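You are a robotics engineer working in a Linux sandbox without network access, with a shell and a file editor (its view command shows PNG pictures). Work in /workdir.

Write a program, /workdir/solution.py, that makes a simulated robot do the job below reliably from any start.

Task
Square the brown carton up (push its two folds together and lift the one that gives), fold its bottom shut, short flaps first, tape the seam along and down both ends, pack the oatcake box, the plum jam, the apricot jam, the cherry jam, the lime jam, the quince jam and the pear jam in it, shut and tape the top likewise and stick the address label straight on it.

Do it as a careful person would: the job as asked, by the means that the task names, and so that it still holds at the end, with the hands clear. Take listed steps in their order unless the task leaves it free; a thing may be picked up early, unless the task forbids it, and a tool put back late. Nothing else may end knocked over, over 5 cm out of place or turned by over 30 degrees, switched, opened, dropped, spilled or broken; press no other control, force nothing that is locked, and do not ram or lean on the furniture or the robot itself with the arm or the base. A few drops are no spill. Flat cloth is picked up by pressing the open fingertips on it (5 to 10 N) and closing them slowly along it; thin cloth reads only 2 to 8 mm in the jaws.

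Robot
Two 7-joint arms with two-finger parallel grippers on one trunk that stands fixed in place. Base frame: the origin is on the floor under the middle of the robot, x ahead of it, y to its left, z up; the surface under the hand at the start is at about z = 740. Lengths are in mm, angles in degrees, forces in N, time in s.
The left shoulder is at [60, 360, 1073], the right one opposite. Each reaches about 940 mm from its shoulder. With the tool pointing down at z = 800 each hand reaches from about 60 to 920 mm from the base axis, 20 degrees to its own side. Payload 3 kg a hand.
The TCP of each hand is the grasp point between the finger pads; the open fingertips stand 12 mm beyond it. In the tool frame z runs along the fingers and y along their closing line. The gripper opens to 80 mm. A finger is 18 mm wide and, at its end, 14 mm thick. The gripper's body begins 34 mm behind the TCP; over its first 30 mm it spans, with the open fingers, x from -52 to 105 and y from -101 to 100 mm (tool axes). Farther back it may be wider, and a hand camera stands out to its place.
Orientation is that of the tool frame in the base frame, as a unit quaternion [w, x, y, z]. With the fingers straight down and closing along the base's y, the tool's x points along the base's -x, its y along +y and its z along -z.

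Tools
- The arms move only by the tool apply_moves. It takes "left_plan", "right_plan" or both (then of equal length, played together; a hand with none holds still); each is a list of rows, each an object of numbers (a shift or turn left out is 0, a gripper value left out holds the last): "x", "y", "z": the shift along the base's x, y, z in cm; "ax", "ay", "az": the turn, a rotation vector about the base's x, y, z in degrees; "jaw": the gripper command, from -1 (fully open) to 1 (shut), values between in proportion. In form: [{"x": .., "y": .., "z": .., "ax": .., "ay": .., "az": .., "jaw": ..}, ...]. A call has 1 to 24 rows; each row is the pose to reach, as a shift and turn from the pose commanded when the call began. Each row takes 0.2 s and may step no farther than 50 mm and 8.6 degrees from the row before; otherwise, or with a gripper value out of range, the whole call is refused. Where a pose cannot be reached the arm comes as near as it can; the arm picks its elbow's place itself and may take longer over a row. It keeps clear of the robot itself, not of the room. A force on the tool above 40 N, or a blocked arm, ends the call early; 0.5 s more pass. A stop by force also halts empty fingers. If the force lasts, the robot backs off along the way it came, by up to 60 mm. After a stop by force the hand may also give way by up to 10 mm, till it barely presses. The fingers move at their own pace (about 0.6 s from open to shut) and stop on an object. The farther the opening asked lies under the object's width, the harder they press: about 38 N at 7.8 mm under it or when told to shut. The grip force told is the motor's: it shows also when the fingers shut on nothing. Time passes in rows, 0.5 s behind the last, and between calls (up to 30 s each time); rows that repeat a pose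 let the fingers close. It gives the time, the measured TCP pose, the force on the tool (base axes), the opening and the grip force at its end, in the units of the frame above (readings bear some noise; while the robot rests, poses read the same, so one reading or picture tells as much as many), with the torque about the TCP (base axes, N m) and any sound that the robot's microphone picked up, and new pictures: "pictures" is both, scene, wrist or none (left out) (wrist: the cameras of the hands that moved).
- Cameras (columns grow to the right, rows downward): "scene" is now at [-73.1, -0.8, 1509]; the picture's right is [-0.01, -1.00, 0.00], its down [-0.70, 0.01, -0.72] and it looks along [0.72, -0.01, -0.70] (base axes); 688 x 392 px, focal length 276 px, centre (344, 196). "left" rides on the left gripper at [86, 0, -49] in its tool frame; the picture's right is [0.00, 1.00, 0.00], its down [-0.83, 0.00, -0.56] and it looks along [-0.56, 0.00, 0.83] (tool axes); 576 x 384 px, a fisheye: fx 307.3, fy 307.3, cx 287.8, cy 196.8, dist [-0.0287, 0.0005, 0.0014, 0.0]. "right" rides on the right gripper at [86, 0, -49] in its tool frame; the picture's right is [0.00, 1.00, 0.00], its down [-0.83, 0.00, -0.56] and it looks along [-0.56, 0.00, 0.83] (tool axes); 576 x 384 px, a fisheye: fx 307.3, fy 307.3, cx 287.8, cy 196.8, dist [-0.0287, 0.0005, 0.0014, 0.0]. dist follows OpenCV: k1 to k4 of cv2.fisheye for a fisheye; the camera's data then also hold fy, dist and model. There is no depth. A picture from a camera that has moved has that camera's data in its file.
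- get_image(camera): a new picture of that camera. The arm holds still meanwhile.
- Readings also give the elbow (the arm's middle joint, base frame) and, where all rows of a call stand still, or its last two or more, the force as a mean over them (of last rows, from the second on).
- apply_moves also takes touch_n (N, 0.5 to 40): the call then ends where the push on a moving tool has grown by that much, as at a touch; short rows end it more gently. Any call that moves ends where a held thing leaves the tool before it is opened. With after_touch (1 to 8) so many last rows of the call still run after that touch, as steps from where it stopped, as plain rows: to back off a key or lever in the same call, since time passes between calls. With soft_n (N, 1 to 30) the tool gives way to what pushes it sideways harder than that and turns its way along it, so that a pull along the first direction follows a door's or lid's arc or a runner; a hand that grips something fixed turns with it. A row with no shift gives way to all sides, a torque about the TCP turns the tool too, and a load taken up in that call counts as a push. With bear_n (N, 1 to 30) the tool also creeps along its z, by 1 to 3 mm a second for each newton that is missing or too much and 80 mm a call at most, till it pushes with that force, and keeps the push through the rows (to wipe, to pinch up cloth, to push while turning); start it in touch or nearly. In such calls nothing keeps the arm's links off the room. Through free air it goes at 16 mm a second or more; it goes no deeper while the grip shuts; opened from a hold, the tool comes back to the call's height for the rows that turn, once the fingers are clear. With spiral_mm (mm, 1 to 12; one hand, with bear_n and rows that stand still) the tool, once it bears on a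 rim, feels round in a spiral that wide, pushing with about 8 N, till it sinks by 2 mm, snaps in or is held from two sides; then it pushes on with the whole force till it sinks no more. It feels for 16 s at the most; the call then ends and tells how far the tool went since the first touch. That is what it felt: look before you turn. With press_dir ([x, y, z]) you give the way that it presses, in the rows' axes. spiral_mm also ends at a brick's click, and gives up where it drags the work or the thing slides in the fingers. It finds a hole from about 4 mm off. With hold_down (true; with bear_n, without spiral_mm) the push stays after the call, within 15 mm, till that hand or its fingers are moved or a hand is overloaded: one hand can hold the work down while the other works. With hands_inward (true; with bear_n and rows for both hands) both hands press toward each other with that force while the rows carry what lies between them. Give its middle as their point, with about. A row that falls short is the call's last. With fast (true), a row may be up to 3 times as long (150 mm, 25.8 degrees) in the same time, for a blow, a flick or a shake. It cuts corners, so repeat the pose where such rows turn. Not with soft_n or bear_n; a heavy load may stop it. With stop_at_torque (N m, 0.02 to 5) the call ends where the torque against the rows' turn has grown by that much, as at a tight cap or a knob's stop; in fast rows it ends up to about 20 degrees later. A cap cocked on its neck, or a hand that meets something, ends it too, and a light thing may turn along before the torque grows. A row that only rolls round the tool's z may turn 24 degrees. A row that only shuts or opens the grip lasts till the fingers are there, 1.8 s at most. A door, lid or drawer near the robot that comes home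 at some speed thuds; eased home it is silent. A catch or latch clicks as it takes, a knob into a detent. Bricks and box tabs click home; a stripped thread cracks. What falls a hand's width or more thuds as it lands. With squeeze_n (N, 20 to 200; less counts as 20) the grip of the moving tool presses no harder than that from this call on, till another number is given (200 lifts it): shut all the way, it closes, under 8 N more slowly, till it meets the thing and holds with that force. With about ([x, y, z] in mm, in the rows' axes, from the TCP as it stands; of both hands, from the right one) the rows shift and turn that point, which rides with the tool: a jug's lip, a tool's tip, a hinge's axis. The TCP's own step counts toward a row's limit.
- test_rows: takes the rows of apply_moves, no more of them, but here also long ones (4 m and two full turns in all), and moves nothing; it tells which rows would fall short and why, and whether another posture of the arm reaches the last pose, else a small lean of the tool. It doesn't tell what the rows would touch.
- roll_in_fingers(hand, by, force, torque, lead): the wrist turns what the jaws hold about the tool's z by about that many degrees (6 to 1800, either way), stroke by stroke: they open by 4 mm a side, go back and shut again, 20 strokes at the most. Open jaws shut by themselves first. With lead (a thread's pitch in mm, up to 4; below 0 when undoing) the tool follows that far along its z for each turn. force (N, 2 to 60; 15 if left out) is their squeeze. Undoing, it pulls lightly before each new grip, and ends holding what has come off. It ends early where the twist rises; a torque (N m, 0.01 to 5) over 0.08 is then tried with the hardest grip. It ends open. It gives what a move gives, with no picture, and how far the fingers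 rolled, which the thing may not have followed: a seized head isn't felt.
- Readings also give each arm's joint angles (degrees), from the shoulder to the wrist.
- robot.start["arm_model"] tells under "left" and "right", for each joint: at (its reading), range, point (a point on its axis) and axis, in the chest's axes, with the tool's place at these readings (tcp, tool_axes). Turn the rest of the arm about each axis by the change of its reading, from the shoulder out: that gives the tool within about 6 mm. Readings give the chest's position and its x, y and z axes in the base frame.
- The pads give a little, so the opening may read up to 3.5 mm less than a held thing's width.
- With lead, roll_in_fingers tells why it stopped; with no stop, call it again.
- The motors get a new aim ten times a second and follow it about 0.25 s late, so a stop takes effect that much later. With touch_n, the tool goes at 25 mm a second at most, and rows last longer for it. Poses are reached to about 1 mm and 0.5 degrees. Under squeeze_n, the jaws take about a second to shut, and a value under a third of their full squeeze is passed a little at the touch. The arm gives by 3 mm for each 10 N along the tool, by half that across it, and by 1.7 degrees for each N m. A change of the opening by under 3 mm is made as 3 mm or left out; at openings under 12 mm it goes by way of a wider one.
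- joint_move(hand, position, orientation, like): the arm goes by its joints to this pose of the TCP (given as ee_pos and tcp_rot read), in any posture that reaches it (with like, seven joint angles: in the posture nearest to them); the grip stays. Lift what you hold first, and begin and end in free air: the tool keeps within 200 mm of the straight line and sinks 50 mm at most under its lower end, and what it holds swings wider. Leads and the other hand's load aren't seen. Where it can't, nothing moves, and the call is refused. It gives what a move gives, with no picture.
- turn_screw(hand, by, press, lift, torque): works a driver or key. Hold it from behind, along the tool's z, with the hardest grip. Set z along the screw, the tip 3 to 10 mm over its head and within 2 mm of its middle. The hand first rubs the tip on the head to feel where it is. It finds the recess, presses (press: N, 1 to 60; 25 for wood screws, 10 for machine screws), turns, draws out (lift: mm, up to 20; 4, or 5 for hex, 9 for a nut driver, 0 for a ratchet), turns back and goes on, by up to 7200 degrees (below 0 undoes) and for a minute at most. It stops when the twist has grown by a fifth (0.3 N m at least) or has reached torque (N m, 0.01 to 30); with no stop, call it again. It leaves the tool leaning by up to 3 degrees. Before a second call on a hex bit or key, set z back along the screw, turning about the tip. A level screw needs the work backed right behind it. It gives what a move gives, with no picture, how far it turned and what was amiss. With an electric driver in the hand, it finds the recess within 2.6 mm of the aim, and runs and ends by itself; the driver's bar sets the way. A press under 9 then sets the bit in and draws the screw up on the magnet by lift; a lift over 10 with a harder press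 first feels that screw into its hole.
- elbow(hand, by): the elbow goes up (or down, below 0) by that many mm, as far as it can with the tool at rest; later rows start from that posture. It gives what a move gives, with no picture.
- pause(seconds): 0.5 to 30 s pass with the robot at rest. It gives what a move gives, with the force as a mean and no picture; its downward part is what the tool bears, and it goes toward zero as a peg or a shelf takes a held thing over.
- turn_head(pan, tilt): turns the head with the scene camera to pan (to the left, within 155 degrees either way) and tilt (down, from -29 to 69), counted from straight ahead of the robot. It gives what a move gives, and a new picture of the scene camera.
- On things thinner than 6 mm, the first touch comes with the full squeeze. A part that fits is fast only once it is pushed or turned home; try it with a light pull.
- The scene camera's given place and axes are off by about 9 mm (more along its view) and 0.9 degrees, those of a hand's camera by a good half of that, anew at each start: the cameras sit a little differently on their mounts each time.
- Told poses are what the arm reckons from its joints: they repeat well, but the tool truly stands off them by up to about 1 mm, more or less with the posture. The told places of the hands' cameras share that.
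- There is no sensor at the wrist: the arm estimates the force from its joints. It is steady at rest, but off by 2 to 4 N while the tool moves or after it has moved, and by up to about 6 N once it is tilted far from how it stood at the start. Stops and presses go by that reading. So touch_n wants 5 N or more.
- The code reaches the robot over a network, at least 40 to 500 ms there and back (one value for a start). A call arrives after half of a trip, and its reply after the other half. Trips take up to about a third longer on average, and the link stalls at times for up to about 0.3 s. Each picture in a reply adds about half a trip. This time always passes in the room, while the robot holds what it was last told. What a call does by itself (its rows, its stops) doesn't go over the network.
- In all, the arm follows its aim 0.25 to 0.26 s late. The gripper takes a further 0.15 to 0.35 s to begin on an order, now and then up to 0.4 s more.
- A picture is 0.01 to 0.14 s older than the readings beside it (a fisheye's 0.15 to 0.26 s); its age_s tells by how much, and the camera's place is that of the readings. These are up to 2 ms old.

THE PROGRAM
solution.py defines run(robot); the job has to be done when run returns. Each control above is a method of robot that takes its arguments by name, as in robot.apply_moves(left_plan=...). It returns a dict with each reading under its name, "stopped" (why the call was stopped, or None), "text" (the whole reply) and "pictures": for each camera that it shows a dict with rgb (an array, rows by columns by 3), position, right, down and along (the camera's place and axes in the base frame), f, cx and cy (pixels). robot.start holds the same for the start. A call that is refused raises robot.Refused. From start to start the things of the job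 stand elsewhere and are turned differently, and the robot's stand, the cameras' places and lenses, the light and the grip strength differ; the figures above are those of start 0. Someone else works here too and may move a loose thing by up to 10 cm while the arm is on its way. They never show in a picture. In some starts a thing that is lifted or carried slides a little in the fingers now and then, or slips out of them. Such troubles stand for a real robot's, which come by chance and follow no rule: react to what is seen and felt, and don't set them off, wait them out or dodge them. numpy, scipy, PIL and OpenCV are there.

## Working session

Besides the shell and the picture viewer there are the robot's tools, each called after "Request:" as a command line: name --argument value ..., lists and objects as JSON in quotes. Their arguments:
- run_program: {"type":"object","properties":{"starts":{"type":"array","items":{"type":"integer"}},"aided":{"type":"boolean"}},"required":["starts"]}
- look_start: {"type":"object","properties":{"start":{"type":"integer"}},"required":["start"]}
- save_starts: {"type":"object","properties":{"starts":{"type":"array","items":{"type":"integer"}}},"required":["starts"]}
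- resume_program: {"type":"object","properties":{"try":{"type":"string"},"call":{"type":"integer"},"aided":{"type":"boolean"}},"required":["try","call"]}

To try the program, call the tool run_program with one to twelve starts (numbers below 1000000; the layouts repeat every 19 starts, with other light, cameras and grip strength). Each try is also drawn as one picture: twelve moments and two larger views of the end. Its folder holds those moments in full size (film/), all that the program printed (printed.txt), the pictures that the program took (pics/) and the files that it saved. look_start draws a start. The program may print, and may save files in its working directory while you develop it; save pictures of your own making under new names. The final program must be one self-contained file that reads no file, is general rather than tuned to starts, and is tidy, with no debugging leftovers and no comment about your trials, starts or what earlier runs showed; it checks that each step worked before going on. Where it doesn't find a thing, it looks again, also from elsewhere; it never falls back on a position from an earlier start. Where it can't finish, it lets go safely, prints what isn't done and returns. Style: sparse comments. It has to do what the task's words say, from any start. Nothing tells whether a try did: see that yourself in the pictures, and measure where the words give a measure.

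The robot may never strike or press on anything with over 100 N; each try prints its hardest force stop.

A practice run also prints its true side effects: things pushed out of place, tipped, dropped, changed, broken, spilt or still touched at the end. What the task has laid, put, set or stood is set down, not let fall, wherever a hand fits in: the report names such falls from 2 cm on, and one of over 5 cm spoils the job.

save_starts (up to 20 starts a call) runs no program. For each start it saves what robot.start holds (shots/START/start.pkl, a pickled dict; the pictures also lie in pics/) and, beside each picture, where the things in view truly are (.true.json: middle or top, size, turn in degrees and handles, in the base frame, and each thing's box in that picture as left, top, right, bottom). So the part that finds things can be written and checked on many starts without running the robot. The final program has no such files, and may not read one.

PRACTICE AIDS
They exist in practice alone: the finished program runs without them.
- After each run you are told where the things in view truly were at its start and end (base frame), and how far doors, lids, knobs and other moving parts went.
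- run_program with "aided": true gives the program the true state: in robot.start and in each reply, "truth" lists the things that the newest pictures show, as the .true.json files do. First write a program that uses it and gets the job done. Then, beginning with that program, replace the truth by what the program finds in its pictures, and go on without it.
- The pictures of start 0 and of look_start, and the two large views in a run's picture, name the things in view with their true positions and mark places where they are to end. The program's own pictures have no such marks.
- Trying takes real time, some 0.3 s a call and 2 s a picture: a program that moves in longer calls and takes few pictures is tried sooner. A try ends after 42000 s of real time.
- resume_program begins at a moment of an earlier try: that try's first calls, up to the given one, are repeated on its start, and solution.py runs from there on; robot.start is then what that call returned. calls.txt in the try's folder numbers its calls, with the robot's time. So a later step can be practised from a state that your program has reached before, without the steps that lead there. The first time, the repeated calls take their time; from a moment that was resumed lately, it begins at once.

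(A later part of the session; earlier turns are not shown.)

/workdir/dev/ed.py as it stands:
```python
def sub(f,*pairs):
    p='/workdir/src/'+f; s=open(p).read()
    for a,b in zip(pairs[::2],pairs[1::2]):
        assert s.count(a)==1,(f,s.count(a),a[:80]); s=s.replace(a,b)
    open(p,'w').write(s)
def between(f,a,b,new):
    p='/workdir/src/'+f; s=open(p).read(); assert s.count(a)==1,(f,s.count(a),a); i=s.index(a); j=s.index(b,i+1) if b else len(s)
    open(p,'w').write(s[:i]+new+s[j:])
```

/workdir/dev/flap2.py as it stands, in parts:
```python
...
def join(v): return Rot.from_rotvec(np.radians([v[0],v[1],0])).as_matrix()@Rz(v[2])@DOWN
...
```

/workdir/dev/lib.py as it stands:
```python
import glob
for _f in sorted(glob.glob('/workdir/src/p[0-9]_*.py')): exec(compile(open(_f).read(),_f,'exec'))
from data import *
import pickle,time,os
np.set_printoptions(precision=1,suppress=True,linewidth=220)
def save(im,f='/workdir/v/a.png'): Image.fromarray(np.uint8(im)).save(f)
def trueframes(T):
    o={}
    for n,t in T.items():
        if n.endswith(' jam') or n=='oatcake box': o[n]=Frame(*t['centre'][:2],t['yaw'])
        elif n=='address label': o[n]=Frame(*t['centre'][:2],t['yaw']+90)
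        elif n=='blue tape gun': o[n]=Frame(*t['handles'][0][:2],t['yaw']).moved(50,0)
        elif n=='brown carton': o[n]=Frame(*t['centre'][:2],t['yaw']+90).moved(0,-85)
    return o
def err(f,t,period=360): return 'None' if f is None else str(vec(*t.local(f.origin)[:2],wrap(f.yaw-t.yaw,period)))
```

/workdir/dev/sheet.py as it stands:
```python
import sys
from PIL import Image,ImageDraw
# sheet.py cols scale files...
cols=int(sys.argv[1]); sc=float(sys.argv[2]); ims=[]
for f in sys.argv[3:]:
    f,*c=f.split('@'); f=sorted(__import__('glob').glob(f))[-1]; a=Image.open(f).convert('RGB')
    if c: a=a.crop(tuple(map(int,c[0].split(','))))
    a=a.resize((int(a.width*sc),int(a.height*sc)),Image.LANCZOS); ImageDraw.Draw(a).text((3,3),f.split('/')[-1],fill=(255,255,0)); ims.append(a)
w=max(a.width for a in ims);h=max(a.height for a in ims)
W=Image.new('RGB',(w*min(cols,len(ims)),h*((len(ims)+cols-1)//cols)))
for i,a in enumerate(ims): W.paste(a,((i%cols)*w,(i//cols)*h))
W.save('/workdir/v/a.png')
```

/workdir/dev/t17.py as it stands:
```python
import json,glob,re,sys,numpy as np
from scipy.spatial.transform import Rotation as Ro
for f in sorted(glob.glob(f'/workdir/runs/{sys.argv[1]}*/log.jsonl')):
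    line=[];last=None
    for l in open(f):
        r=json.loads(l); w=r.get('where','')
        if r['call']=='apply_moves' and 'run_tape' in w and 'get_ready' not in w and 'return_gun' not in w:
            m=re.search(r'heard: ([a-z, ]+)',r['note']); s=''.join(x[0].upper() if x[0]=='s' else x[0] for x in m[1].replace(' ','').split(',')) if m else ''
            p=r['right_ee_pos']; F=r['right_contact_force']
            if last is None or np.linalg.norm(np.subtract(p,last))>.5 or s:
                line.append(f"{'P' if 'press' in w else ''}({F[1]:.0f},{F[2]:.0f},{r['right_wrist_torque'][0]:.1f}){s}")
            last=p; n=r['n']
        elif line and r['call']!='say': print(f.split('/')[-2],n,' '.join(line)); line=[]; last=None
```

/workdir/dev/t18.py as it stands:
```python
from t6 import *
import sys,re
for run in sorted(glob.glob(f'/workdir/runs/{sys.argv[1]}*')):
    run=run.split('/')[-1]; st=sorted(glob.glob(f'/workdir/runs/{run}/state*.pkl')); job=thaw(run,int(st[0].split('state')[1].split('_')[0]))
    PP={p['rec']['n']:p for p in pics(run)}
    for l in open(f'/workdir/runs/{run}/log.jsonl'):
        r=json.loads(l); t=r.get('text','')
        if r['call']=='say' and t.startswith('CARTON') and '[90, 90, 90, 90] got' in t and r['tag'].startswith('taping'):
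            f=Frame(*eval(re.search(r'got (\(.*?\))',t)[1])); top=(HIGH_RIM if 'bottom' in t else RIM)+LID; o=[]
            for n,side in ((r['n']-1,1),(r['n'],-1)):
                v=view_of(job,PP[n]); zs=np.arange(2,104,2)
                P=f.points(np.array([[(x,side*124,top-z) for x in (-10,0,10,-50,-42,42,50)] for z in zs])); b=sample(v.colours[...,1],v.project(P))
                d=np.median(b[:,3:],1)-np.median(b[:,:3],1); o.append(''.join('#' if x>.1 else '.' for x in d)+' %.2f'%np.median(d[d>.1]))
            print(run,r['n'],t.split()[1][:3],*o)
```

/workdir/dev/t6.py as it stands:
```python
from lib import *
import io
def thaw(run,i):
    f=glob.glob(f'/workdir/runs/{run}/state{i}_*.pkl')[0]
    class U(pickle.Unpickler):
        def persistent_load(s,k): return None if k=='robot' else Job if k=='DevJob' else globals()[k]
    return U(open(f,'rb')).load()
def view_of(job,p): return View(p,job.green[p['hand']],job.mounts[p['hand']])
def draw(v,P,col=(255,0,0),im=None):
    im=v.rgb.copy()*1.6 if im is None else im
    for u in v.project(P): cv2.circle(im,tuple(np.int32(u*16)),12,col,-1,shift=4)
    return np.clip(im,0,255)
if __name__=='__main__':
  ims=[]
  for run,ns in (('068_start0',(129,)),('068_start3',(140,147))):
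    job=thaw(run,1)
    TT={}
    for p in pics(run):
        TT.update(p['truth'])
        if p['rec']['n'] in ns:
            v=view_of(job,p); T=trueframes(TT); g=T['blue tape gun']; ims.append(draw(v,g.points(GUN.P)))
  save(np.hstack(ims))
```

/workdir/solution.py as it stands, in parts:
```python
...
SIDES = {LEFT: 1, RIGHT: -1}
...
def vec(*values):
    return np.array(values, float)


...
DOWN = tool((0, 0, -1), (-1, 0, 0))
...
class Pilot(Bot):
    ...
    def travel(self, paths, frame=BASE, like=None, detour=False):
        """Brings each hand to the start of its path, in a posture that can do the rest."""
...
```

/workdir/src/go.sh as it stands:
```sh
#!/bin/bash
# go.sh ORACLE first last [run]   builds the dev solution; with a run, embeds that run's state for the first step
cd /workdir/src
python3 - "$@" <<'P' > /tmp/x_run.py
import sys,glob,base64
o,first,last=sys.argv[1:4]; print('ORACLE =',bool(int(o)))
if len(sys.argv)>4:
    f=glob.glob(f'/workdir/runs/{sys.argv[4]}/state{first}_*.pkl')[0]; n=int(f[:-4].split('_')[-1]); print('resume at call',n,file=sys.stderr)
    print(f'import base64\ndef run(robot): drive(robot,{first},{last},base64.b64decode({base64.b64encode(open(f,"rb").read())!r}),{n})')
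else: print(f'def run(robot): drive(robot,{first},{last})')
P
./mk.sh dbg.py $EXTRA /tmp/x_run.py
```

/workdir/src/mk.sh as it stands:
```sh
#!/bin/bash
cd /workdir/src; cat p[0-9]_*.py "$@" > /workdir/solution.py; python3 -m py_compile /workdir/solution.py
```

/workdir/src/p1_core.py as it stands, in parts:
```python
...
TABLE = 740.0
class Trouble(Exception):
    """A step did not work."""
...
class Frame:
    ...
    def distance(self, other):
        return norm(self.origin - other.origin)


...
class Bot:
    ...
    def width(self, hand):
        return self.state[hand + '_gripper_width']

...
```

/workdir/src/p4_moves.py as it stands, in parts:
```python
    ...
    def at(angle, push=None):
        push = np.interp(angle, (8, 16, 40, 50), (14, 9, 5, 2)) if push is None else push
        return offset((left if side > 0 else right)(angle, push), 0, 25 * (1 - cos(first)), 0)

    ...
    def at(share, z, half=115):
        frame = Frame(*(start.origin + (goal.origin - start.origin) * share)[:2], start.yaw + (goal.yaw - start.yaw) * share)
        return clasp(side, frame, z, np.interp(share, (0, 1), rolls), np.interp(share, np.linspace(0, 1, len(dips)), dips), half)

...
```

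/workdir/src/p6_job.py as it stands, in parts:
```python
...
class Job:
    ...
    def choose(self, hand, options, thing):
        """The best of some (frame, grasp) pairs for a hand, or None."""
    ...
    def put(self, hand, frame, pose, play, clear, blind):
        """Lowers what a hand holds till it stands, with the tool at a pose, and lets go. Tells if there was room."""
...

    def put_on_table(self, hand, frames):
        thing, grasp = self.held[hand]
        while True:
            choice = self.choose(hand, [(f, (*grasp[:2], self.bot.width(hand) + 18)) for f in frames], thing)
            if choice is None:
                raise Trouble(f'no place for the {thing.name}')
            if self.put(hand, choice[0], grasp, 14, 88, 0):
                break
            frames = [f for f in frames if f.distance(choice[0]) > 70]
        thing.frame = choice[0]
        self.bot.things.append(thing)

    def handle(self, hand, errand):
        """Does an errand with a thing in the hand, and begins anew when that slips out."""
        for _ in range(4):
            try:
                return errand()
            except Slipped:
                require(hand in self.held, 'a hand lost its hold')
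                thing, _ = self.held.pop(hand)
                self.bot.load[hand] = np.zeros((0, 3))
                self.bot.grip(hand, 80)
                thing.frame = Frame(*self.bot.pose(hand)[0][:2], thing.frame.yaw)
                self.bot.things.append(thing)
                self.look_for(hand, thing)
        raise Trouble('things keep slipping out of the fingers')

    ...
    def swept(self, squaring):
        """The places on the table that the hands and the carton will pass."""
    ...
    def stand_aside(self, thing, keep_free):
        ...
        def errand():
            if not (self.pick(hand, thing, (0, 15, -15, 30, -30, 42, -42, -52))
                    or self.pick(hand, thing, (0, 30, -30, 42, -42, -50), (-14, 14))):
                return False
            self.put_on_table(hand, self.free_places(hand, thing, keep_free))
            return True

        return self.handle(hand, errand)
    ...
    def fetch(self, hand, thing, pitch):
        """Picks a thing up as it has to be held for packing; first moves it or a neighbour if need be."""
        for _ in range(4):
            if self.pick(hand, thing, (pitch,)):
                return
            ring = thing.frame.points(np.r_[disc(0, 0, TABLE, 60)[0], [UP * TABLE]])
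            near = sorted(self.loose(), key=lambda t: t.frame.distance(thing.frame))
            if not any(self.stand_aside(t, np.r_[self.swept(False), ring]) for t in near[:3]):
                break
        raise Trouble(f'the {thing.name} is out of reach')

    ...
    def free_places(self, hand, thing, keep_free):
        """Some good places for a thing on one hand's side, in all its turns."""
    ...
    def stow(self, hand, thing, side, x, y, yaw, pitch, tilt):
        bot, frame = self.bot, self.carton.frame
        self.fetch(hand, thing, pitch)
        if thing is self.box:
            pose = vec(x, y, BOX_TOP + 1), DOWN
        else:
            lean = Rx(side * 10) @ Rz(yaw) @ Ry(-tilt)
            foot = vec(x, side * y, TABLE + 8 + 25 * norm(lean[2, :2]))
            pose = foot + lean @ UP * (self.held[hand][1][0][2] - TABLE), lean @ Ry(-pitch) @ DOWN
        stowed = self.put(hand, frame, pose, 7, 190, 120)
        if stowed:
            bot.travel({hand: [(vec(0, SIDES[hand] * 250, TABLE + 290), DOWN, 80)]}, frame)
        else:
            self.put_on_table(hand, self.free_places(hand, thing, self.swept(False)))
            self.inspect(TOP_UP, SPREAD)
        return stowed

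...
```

```bash
cd /workdir/dev; python3 t17.py 074; python3 t18.py 074; python3 lg.py 074_start13 'CARTON|FAIL|AGAIN' | cut -c1-200; ls ../runs/074_start13/*.png | tr '\n' ' '
```

```text
074_start13 402 (0,-4,0.3) (-5,-2,-0.3)r (0,-2,0.2)Srr (-0,3,0.7)r (-0,5,0.8)rrr (-0,11,0.1)rr (-0,7,-0.2)rr (1,1,0.1) (5,-3,1.1)rrSr (2,-1,0.6) (2,-1,0.6) (2,-2,0.6)S
074_start13 447 (1,-0,0.3) (-4,-1,-0.4)r (1,-2,0.4)Srr (-1,-2,0.3) P(0,2,0.5)r P(0,9,0.7) (0,7,0.9)rrr (-1,10,-0.0)rr (0,7,-0.1)rr (2,0,0.2) (6,-1,1.1)rrSr (1,-2,0.6) (2,-2,0.6) (2,-2,0.4)S
074_start13 412 top ################################################### 0.37 ################################################### 0.36
074_start13 458 top ################################################### 0.36 ################################################### 0.36
372 CARTON top 2 guess (622.0, -4.2, -4.0) [87, 87, 44, 44] got (623.1, -3.9, -4.3) [86, 84, 44, 44] 0.82 true (623.0, -4.5, -3.8) [87, 87, 43, 43] [89.9]
412 CARTON top 2 guess (623.1, -3.9, -4.3) [90, 90, 90, 90] got (623.2, -3.5, -3.6) [102, 90, 86, 86] 0.86 true (623.0, -4.5, -3.8) [90, 90, 90, 90] [89.9]
412 AGAIN
458 CARTON top 2 guess (623.2, -3.5, -3.6) [90, 90, 90, 90] got (623.1, -4.7, -3.6) [88, 108, 86, 84] 0.86 true (623.0, -4.5, -3.8) [90, 90, 90, 90] [89.9]
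../runs/074_start13/film.png ../runs/074_start13/p371_left.png ../runs/074_start13/p372_right.png ../runs/074_start13/p375_right.png ../runs/074_start13/p411_left.png ../runs/074_start13/p412_right.png ../runs/074_start13/p415_right.png ../runs/074_start13/p457_left.png ../runs/074_start13/p458_right.png 
```

```bash
cd /workdir/dev; python3 sheet.py 2 1 '/workdir/runs/074_start13/p41[12]*' '/workdir/runs/074_start13/p45[78]*'; python3 lg.py 074_start13 396 403 | cut -c1-200
```

```text
396 apply tape:1558>run_tape:1588>play:237 l[608 408 1145]F[2 -1 0]w80 r[644 268 958]F[-3 1 1]w22 
397 apply tape:1558>run_tape:1589>play:237 l[618 -55 878]F[1 0 0]w80 r[644 268 958]F[-2 2 1]w22 
398 apply tape:1558>run_tape:1590>play:237 l[619 -55 859]F[-2 2 9]w79 r[643 268 958]F[-3 2 2]w22 
399 apply tape:1558>run_tape:1591>play:237 l[619 -55 859]F[-2 2 9]w79 r[643 281 889]F[-3 5 -3]w22 heard: rip, rip, snap, rip
400 apply tape:1558>run_tape:1592>play:237 l[619 -56 859]F[-2 1 8]w79 r[644 272 938]F[-3 2 -1]w22 
401 apply tape:1558>run_tape:1593>play:237 l[611 438 1165]F[-1 0 0]w80 r[644 273 939]F[-4 2 -1]w22 
402 apply run_tape:1594>handle:1297>play:237 l[612 438 1164]F[1 0 0]w80 r[613 -122 1149]F[-3 2 -2]w22 heard: snap
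403 apply put:1267>travel:746>play:237 l[611 438 1165]F[2 0 1]w80 r[713 -220 992]F[-2 1 -2]w22 
```

View /workdir/v/a.png

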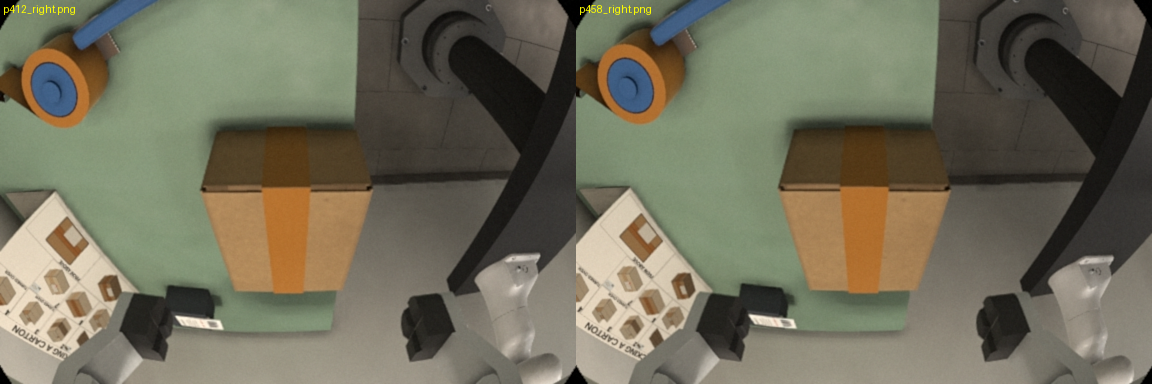

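```bash
cd /workdir/dev; python3 lg.py 072_start13 401 444 | grep -v '^ *$' | cut -c1-190 | grep -E 'run_tape|refind|REFIND|heard|pick' | sed 's/l\[[^]]*\]F\[[^]]*\]w[0-9]* //' | head -42
```

```text
401 apply run_tape:1582>handle:1289>play:237 r[614 -124 1151]F[-3 3 -1]w22 heard: snap
412 apply pick:1233>travel:738>play:237 r[604 -254 1029]F[-2 2 0]w80 
414 apply pick:1233>travel:743>play:237 r[798 -304 814]F[-1 1 1]w56 
415 get_i take_gun:1407>pick:1235>view:1132  
415 refind tape gun True moved 3.1 err [ 0.8 -0.7  0.1]
416 apply take_gun:1407>pick:1243>play:237 r[801 -303 799]F[-2 1 0]w56 
417 apply pick:1244>feel:273>play:237 r[801 -303 769]F[0 1 1]w56 
418 apply pick:1244>grip:267>play:237 r[801 -303 770]F[0 0 2]w22 
419 apply pick:1250>shift:263>play:237 r[800 -303 856]F[0 2 -6]w22 
426 apply tape:1550>run_tape:1568>play:237 r[607 -225 967]F[-3 3 -2]w22 
427 apply tape:1550>run_tape:1570>play:237 r[610 -190 966]F[-4 -3 -1]w22 
428 apply tape:1550>run_tape:1571>play:237 r[609 -194 1023]F[-3 1 -2]w22 
429 apply tape:1550>run_tape:1571>play:237 r[611 -168 1034]F[-2 1 -1]w22 
432 apply tape:1550>run_tape:1573>play:237 r[619 -82 1034]F[-4 0 7]w22 
433 apply tape:1550>run_tape:1574>play:237 r[619 -82 1034]F[-4 0 7]w22 
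434 apply tape:1550>run_tape:1575>play:237 r[619 -82 1034]F[-4 0 6]w22 
435 apply tape:1550>run_tape:1576>play:237 r[630 51 1038]F[-4 -1 13]w22 
436 apply tape:1550>run_tape:1576>play:237 r[637 170 993]F[-2 1 7]w23 
437 apply tape:1550>run_tape:1576>play:237 r[645 268 957]F[-3 0 3]w22 
438 apply tape:1550>run_tape:1577>play:237 r[644 268 957]F[-3 1 5]w22 
439 apply tape:1550>run_tape:1578>play:237 r[644 268 957]F[-3 1 3]w22 
440 apply tape:1550>run_tape:1579>play:237 r[645 282 891]F[-3 7 0]w22 
441 apply tape:1550>run_tape:1580>play:237 r[645 272 939]F[-3 1 -2]w22 
442 apply tape:1550>run_tape:1581>play:237 r[645 272 939]F[-3 1 -2]w22 
443 apply run_tape:1582>handle:1289>play:237 r[616 -124 1150]F[-1 3 -2]w22 
```

```bash
cd /workdir/dev; time OMP_NUM_THREADS=1 python3 fake.py 2>&1 | cut -c1-200
```

```text
0: t=992 calls=356 jm=10 moved=6 
1: t=975 calls=353 jm=8 moved=6 
2: t=1043 calls=372 jm=10 moved=7 
3: t=935 calls=338 jm=5 moved=5 
4: t=962 calls=349 jm=5 moved=6 
5: t=15 calls=5 jm=1 moved=0 FAIL looking round survey:17>travel:46 no safe way for the arm
      left plan 33 from [ 367.2  512.1 1040. ] q [-42.3 -34.2  12.  155.   16.   62.6  60.6] entry [ 367.2  512.1 1040. ] room 305 n=44 best 56 [-32.6 -33.6   2.6 155.3  10.3  61.4  65.4] ((56, 'slack
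      right plan -1426 from [ 520. -290. 1060.] q [ 20.6 -13.6 -11.4 135.1  -3.1  58.3  11.1] entry [ 683.8  206.6 1040. ] room 81 n=0
6: t=944 calls=344 jm=5 moved=6 
7: t=997 calls=362 jm=6 moved=7 
8: t=1005 calls=363 jm=9 moved=7 CHOOSE oatcake box room-11 stretch664 left plan 28 from [ 656.9  222.4 1033.8] q [ -6.1  13.7  16.7 107.6  11.7  59.9 -96. ] entry [715. 450. 842.] room 26 n=61 best 9
    CHOOSE oatcake box room-11 stretch664 left plan 28 from [ 656.9  222.4 1033.8] q [ -6.1  13.7  16.7 107.6  11.7  59.9 -96. ] entry [715. 450. 842.] room 26 n=113 best 142 [ -3.4  36.6  -4.9 101.3 
9: t=952 calls=346 jm=6 moved=6 
10: t=973 calls=351 jm=8 moved=6 links -1 wall right pack:533>stow:545>put:181>travel:147
11: t=748 calls=280 jm=8 moved=9 FAIL packing pack:533><genexpr>:533>handle:211><lambda>:533>stow:538>fetch:312><genexpr>:312>stand_aside:287>handle:211>errand:284>put_on_table:30>put_on_table:200 no 
12: t=977 calls=351 jm=8 moved=6 
13: t=1017 calls=373 jm=14 moved=7 
14: t=946 calls=343 jm=9 moved=5 
15: t=1030 calls=373 jm=12 moved=7 
16: t=920 calls=331 jm=3 moved=5 
17: t=940 calls=342 jm=4 moved=6 
18: t=1012 calls=367 jm=10 moved=7 
real	3m6.806s
user	6m1.771s
sys	0m0.642s
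```

```bash
cd /workdir/dev; cat > e.py <<'E'
from ed import *
between('p6_job.py',"    def put_on_table(self, hand, frames):","    def handle(","""    def put_on_table(self, hand, frames):
        \"\"\"Stands what a hand holds at one of some places, else where it came from. Tells if it got to one.\"\"\"
        thing, grasp = self.held[hand]
        for options in frames, [thing.frame]:
            while choice := self.choose(hand, [(f, (*grasp[:2], self.bot.width(hand) + 18)) for f in options], thing):
                if self.put(hand, choice[0], grasp, 14, 88, 0):
                    thing.frame = choice[0]
                    self.bot.things.append(thing)
                    return options is frames
                options[:] = [f for f in options if f.distance(choice[0]) > 70]
        raise Trouble(f'no place for the {thing.name}')

""")
sub('p6_job.py',"""            self.put_on_table(hand, self.free_places(hand, thing, keep_free))
            return True
""","""            return self.put_on_table(hand, self.free_places(hand, thing, keep_free))
""","self.stand_aside(t, np.r_[self.swept(False), ring])","self.stand_aside(t, ring)",
"self.free_places(hand, thing, self.swept(False)))","self.free_places(hand, thing, frame.at(0, 0, TABLE)))")
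E
python3 e.py; time OMP_NUM_THREADS=1 python3 fake.py 11 8 2>&1 | cut -c1-300; python3 --version
```

```text
11: t=1148 calls=430 jm=13 moved=12 
8: t=1005 calls=363 jm=9 moved=7 CHOOSE oatcake box room-11 stretch664 left plan 28 from [ 656.9  222.4 1033.8] q [ -6.1  13.7  16.7 107.6  11.7  59.9 -96. ] entry [715. 450. 842.] room 26 n=61 best 95 [ -36.4   42.1   32.2  100.   -29.5   46.6 -176.2] ((95, 'wall'), 2, 0) of 4 miss 0
    CHOOSE oatcake box room-11 stretch664 left plan 28 from [ 656.9  222.4 1033.8] q [ -6.1  13.7  16.7 107.6  11.7  59.9 -96. ] entry [715. 450. 842.] room 26 n=113 best 142 [ -3.4  36.6  -4.9 101.3   4.3  42.3 -16.5] ((142, 'apricot jam4'), 2, 0) of 4 miss 0
Python 3.13.15
real	0m28.234s
user	0m47.031s
sys	0m0.339s
```

```bash
cd /workdir/src; cat >> p6_job.py <<'E'

    def give_up(self):
        """Sets down what the hands hold and draws them back."""
        bot = self.bot

        def set_down(hand):
            self.put_on_table(hand, self.free_places(hand, self.held[hand][0], self.work.at(0, 0, TABLE)))

        def draw_back(hand):
            bot.travel({hand: [(vec(520, SIDES[hand] * 290, 1060), DOWN)]})

        for hand, act in [*product(self.held, [set_down]), *product(SIDES, [draw_back])]:
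            with suppress(Trouble, self.robot.Refused):
                act(hand)


def run(robot):
    job = Job(robot)
    names, steps = zip(*job.steps())
    for i, step in enumerate(steps):
        try:
            step()
        except (Trouble, robot.Refused) as trouble:
            print(f'Stopped: {trouble}. Not done:', ', '.join(names[i:]))
            job.give_up()
            return
    print('The carton is packed, taped and labelled.')
E
./go.sh 0 0 99; python3 -c "import ast;ast.parse(open('/workdir/solution.py').read())"
```

```text
(no output)
```

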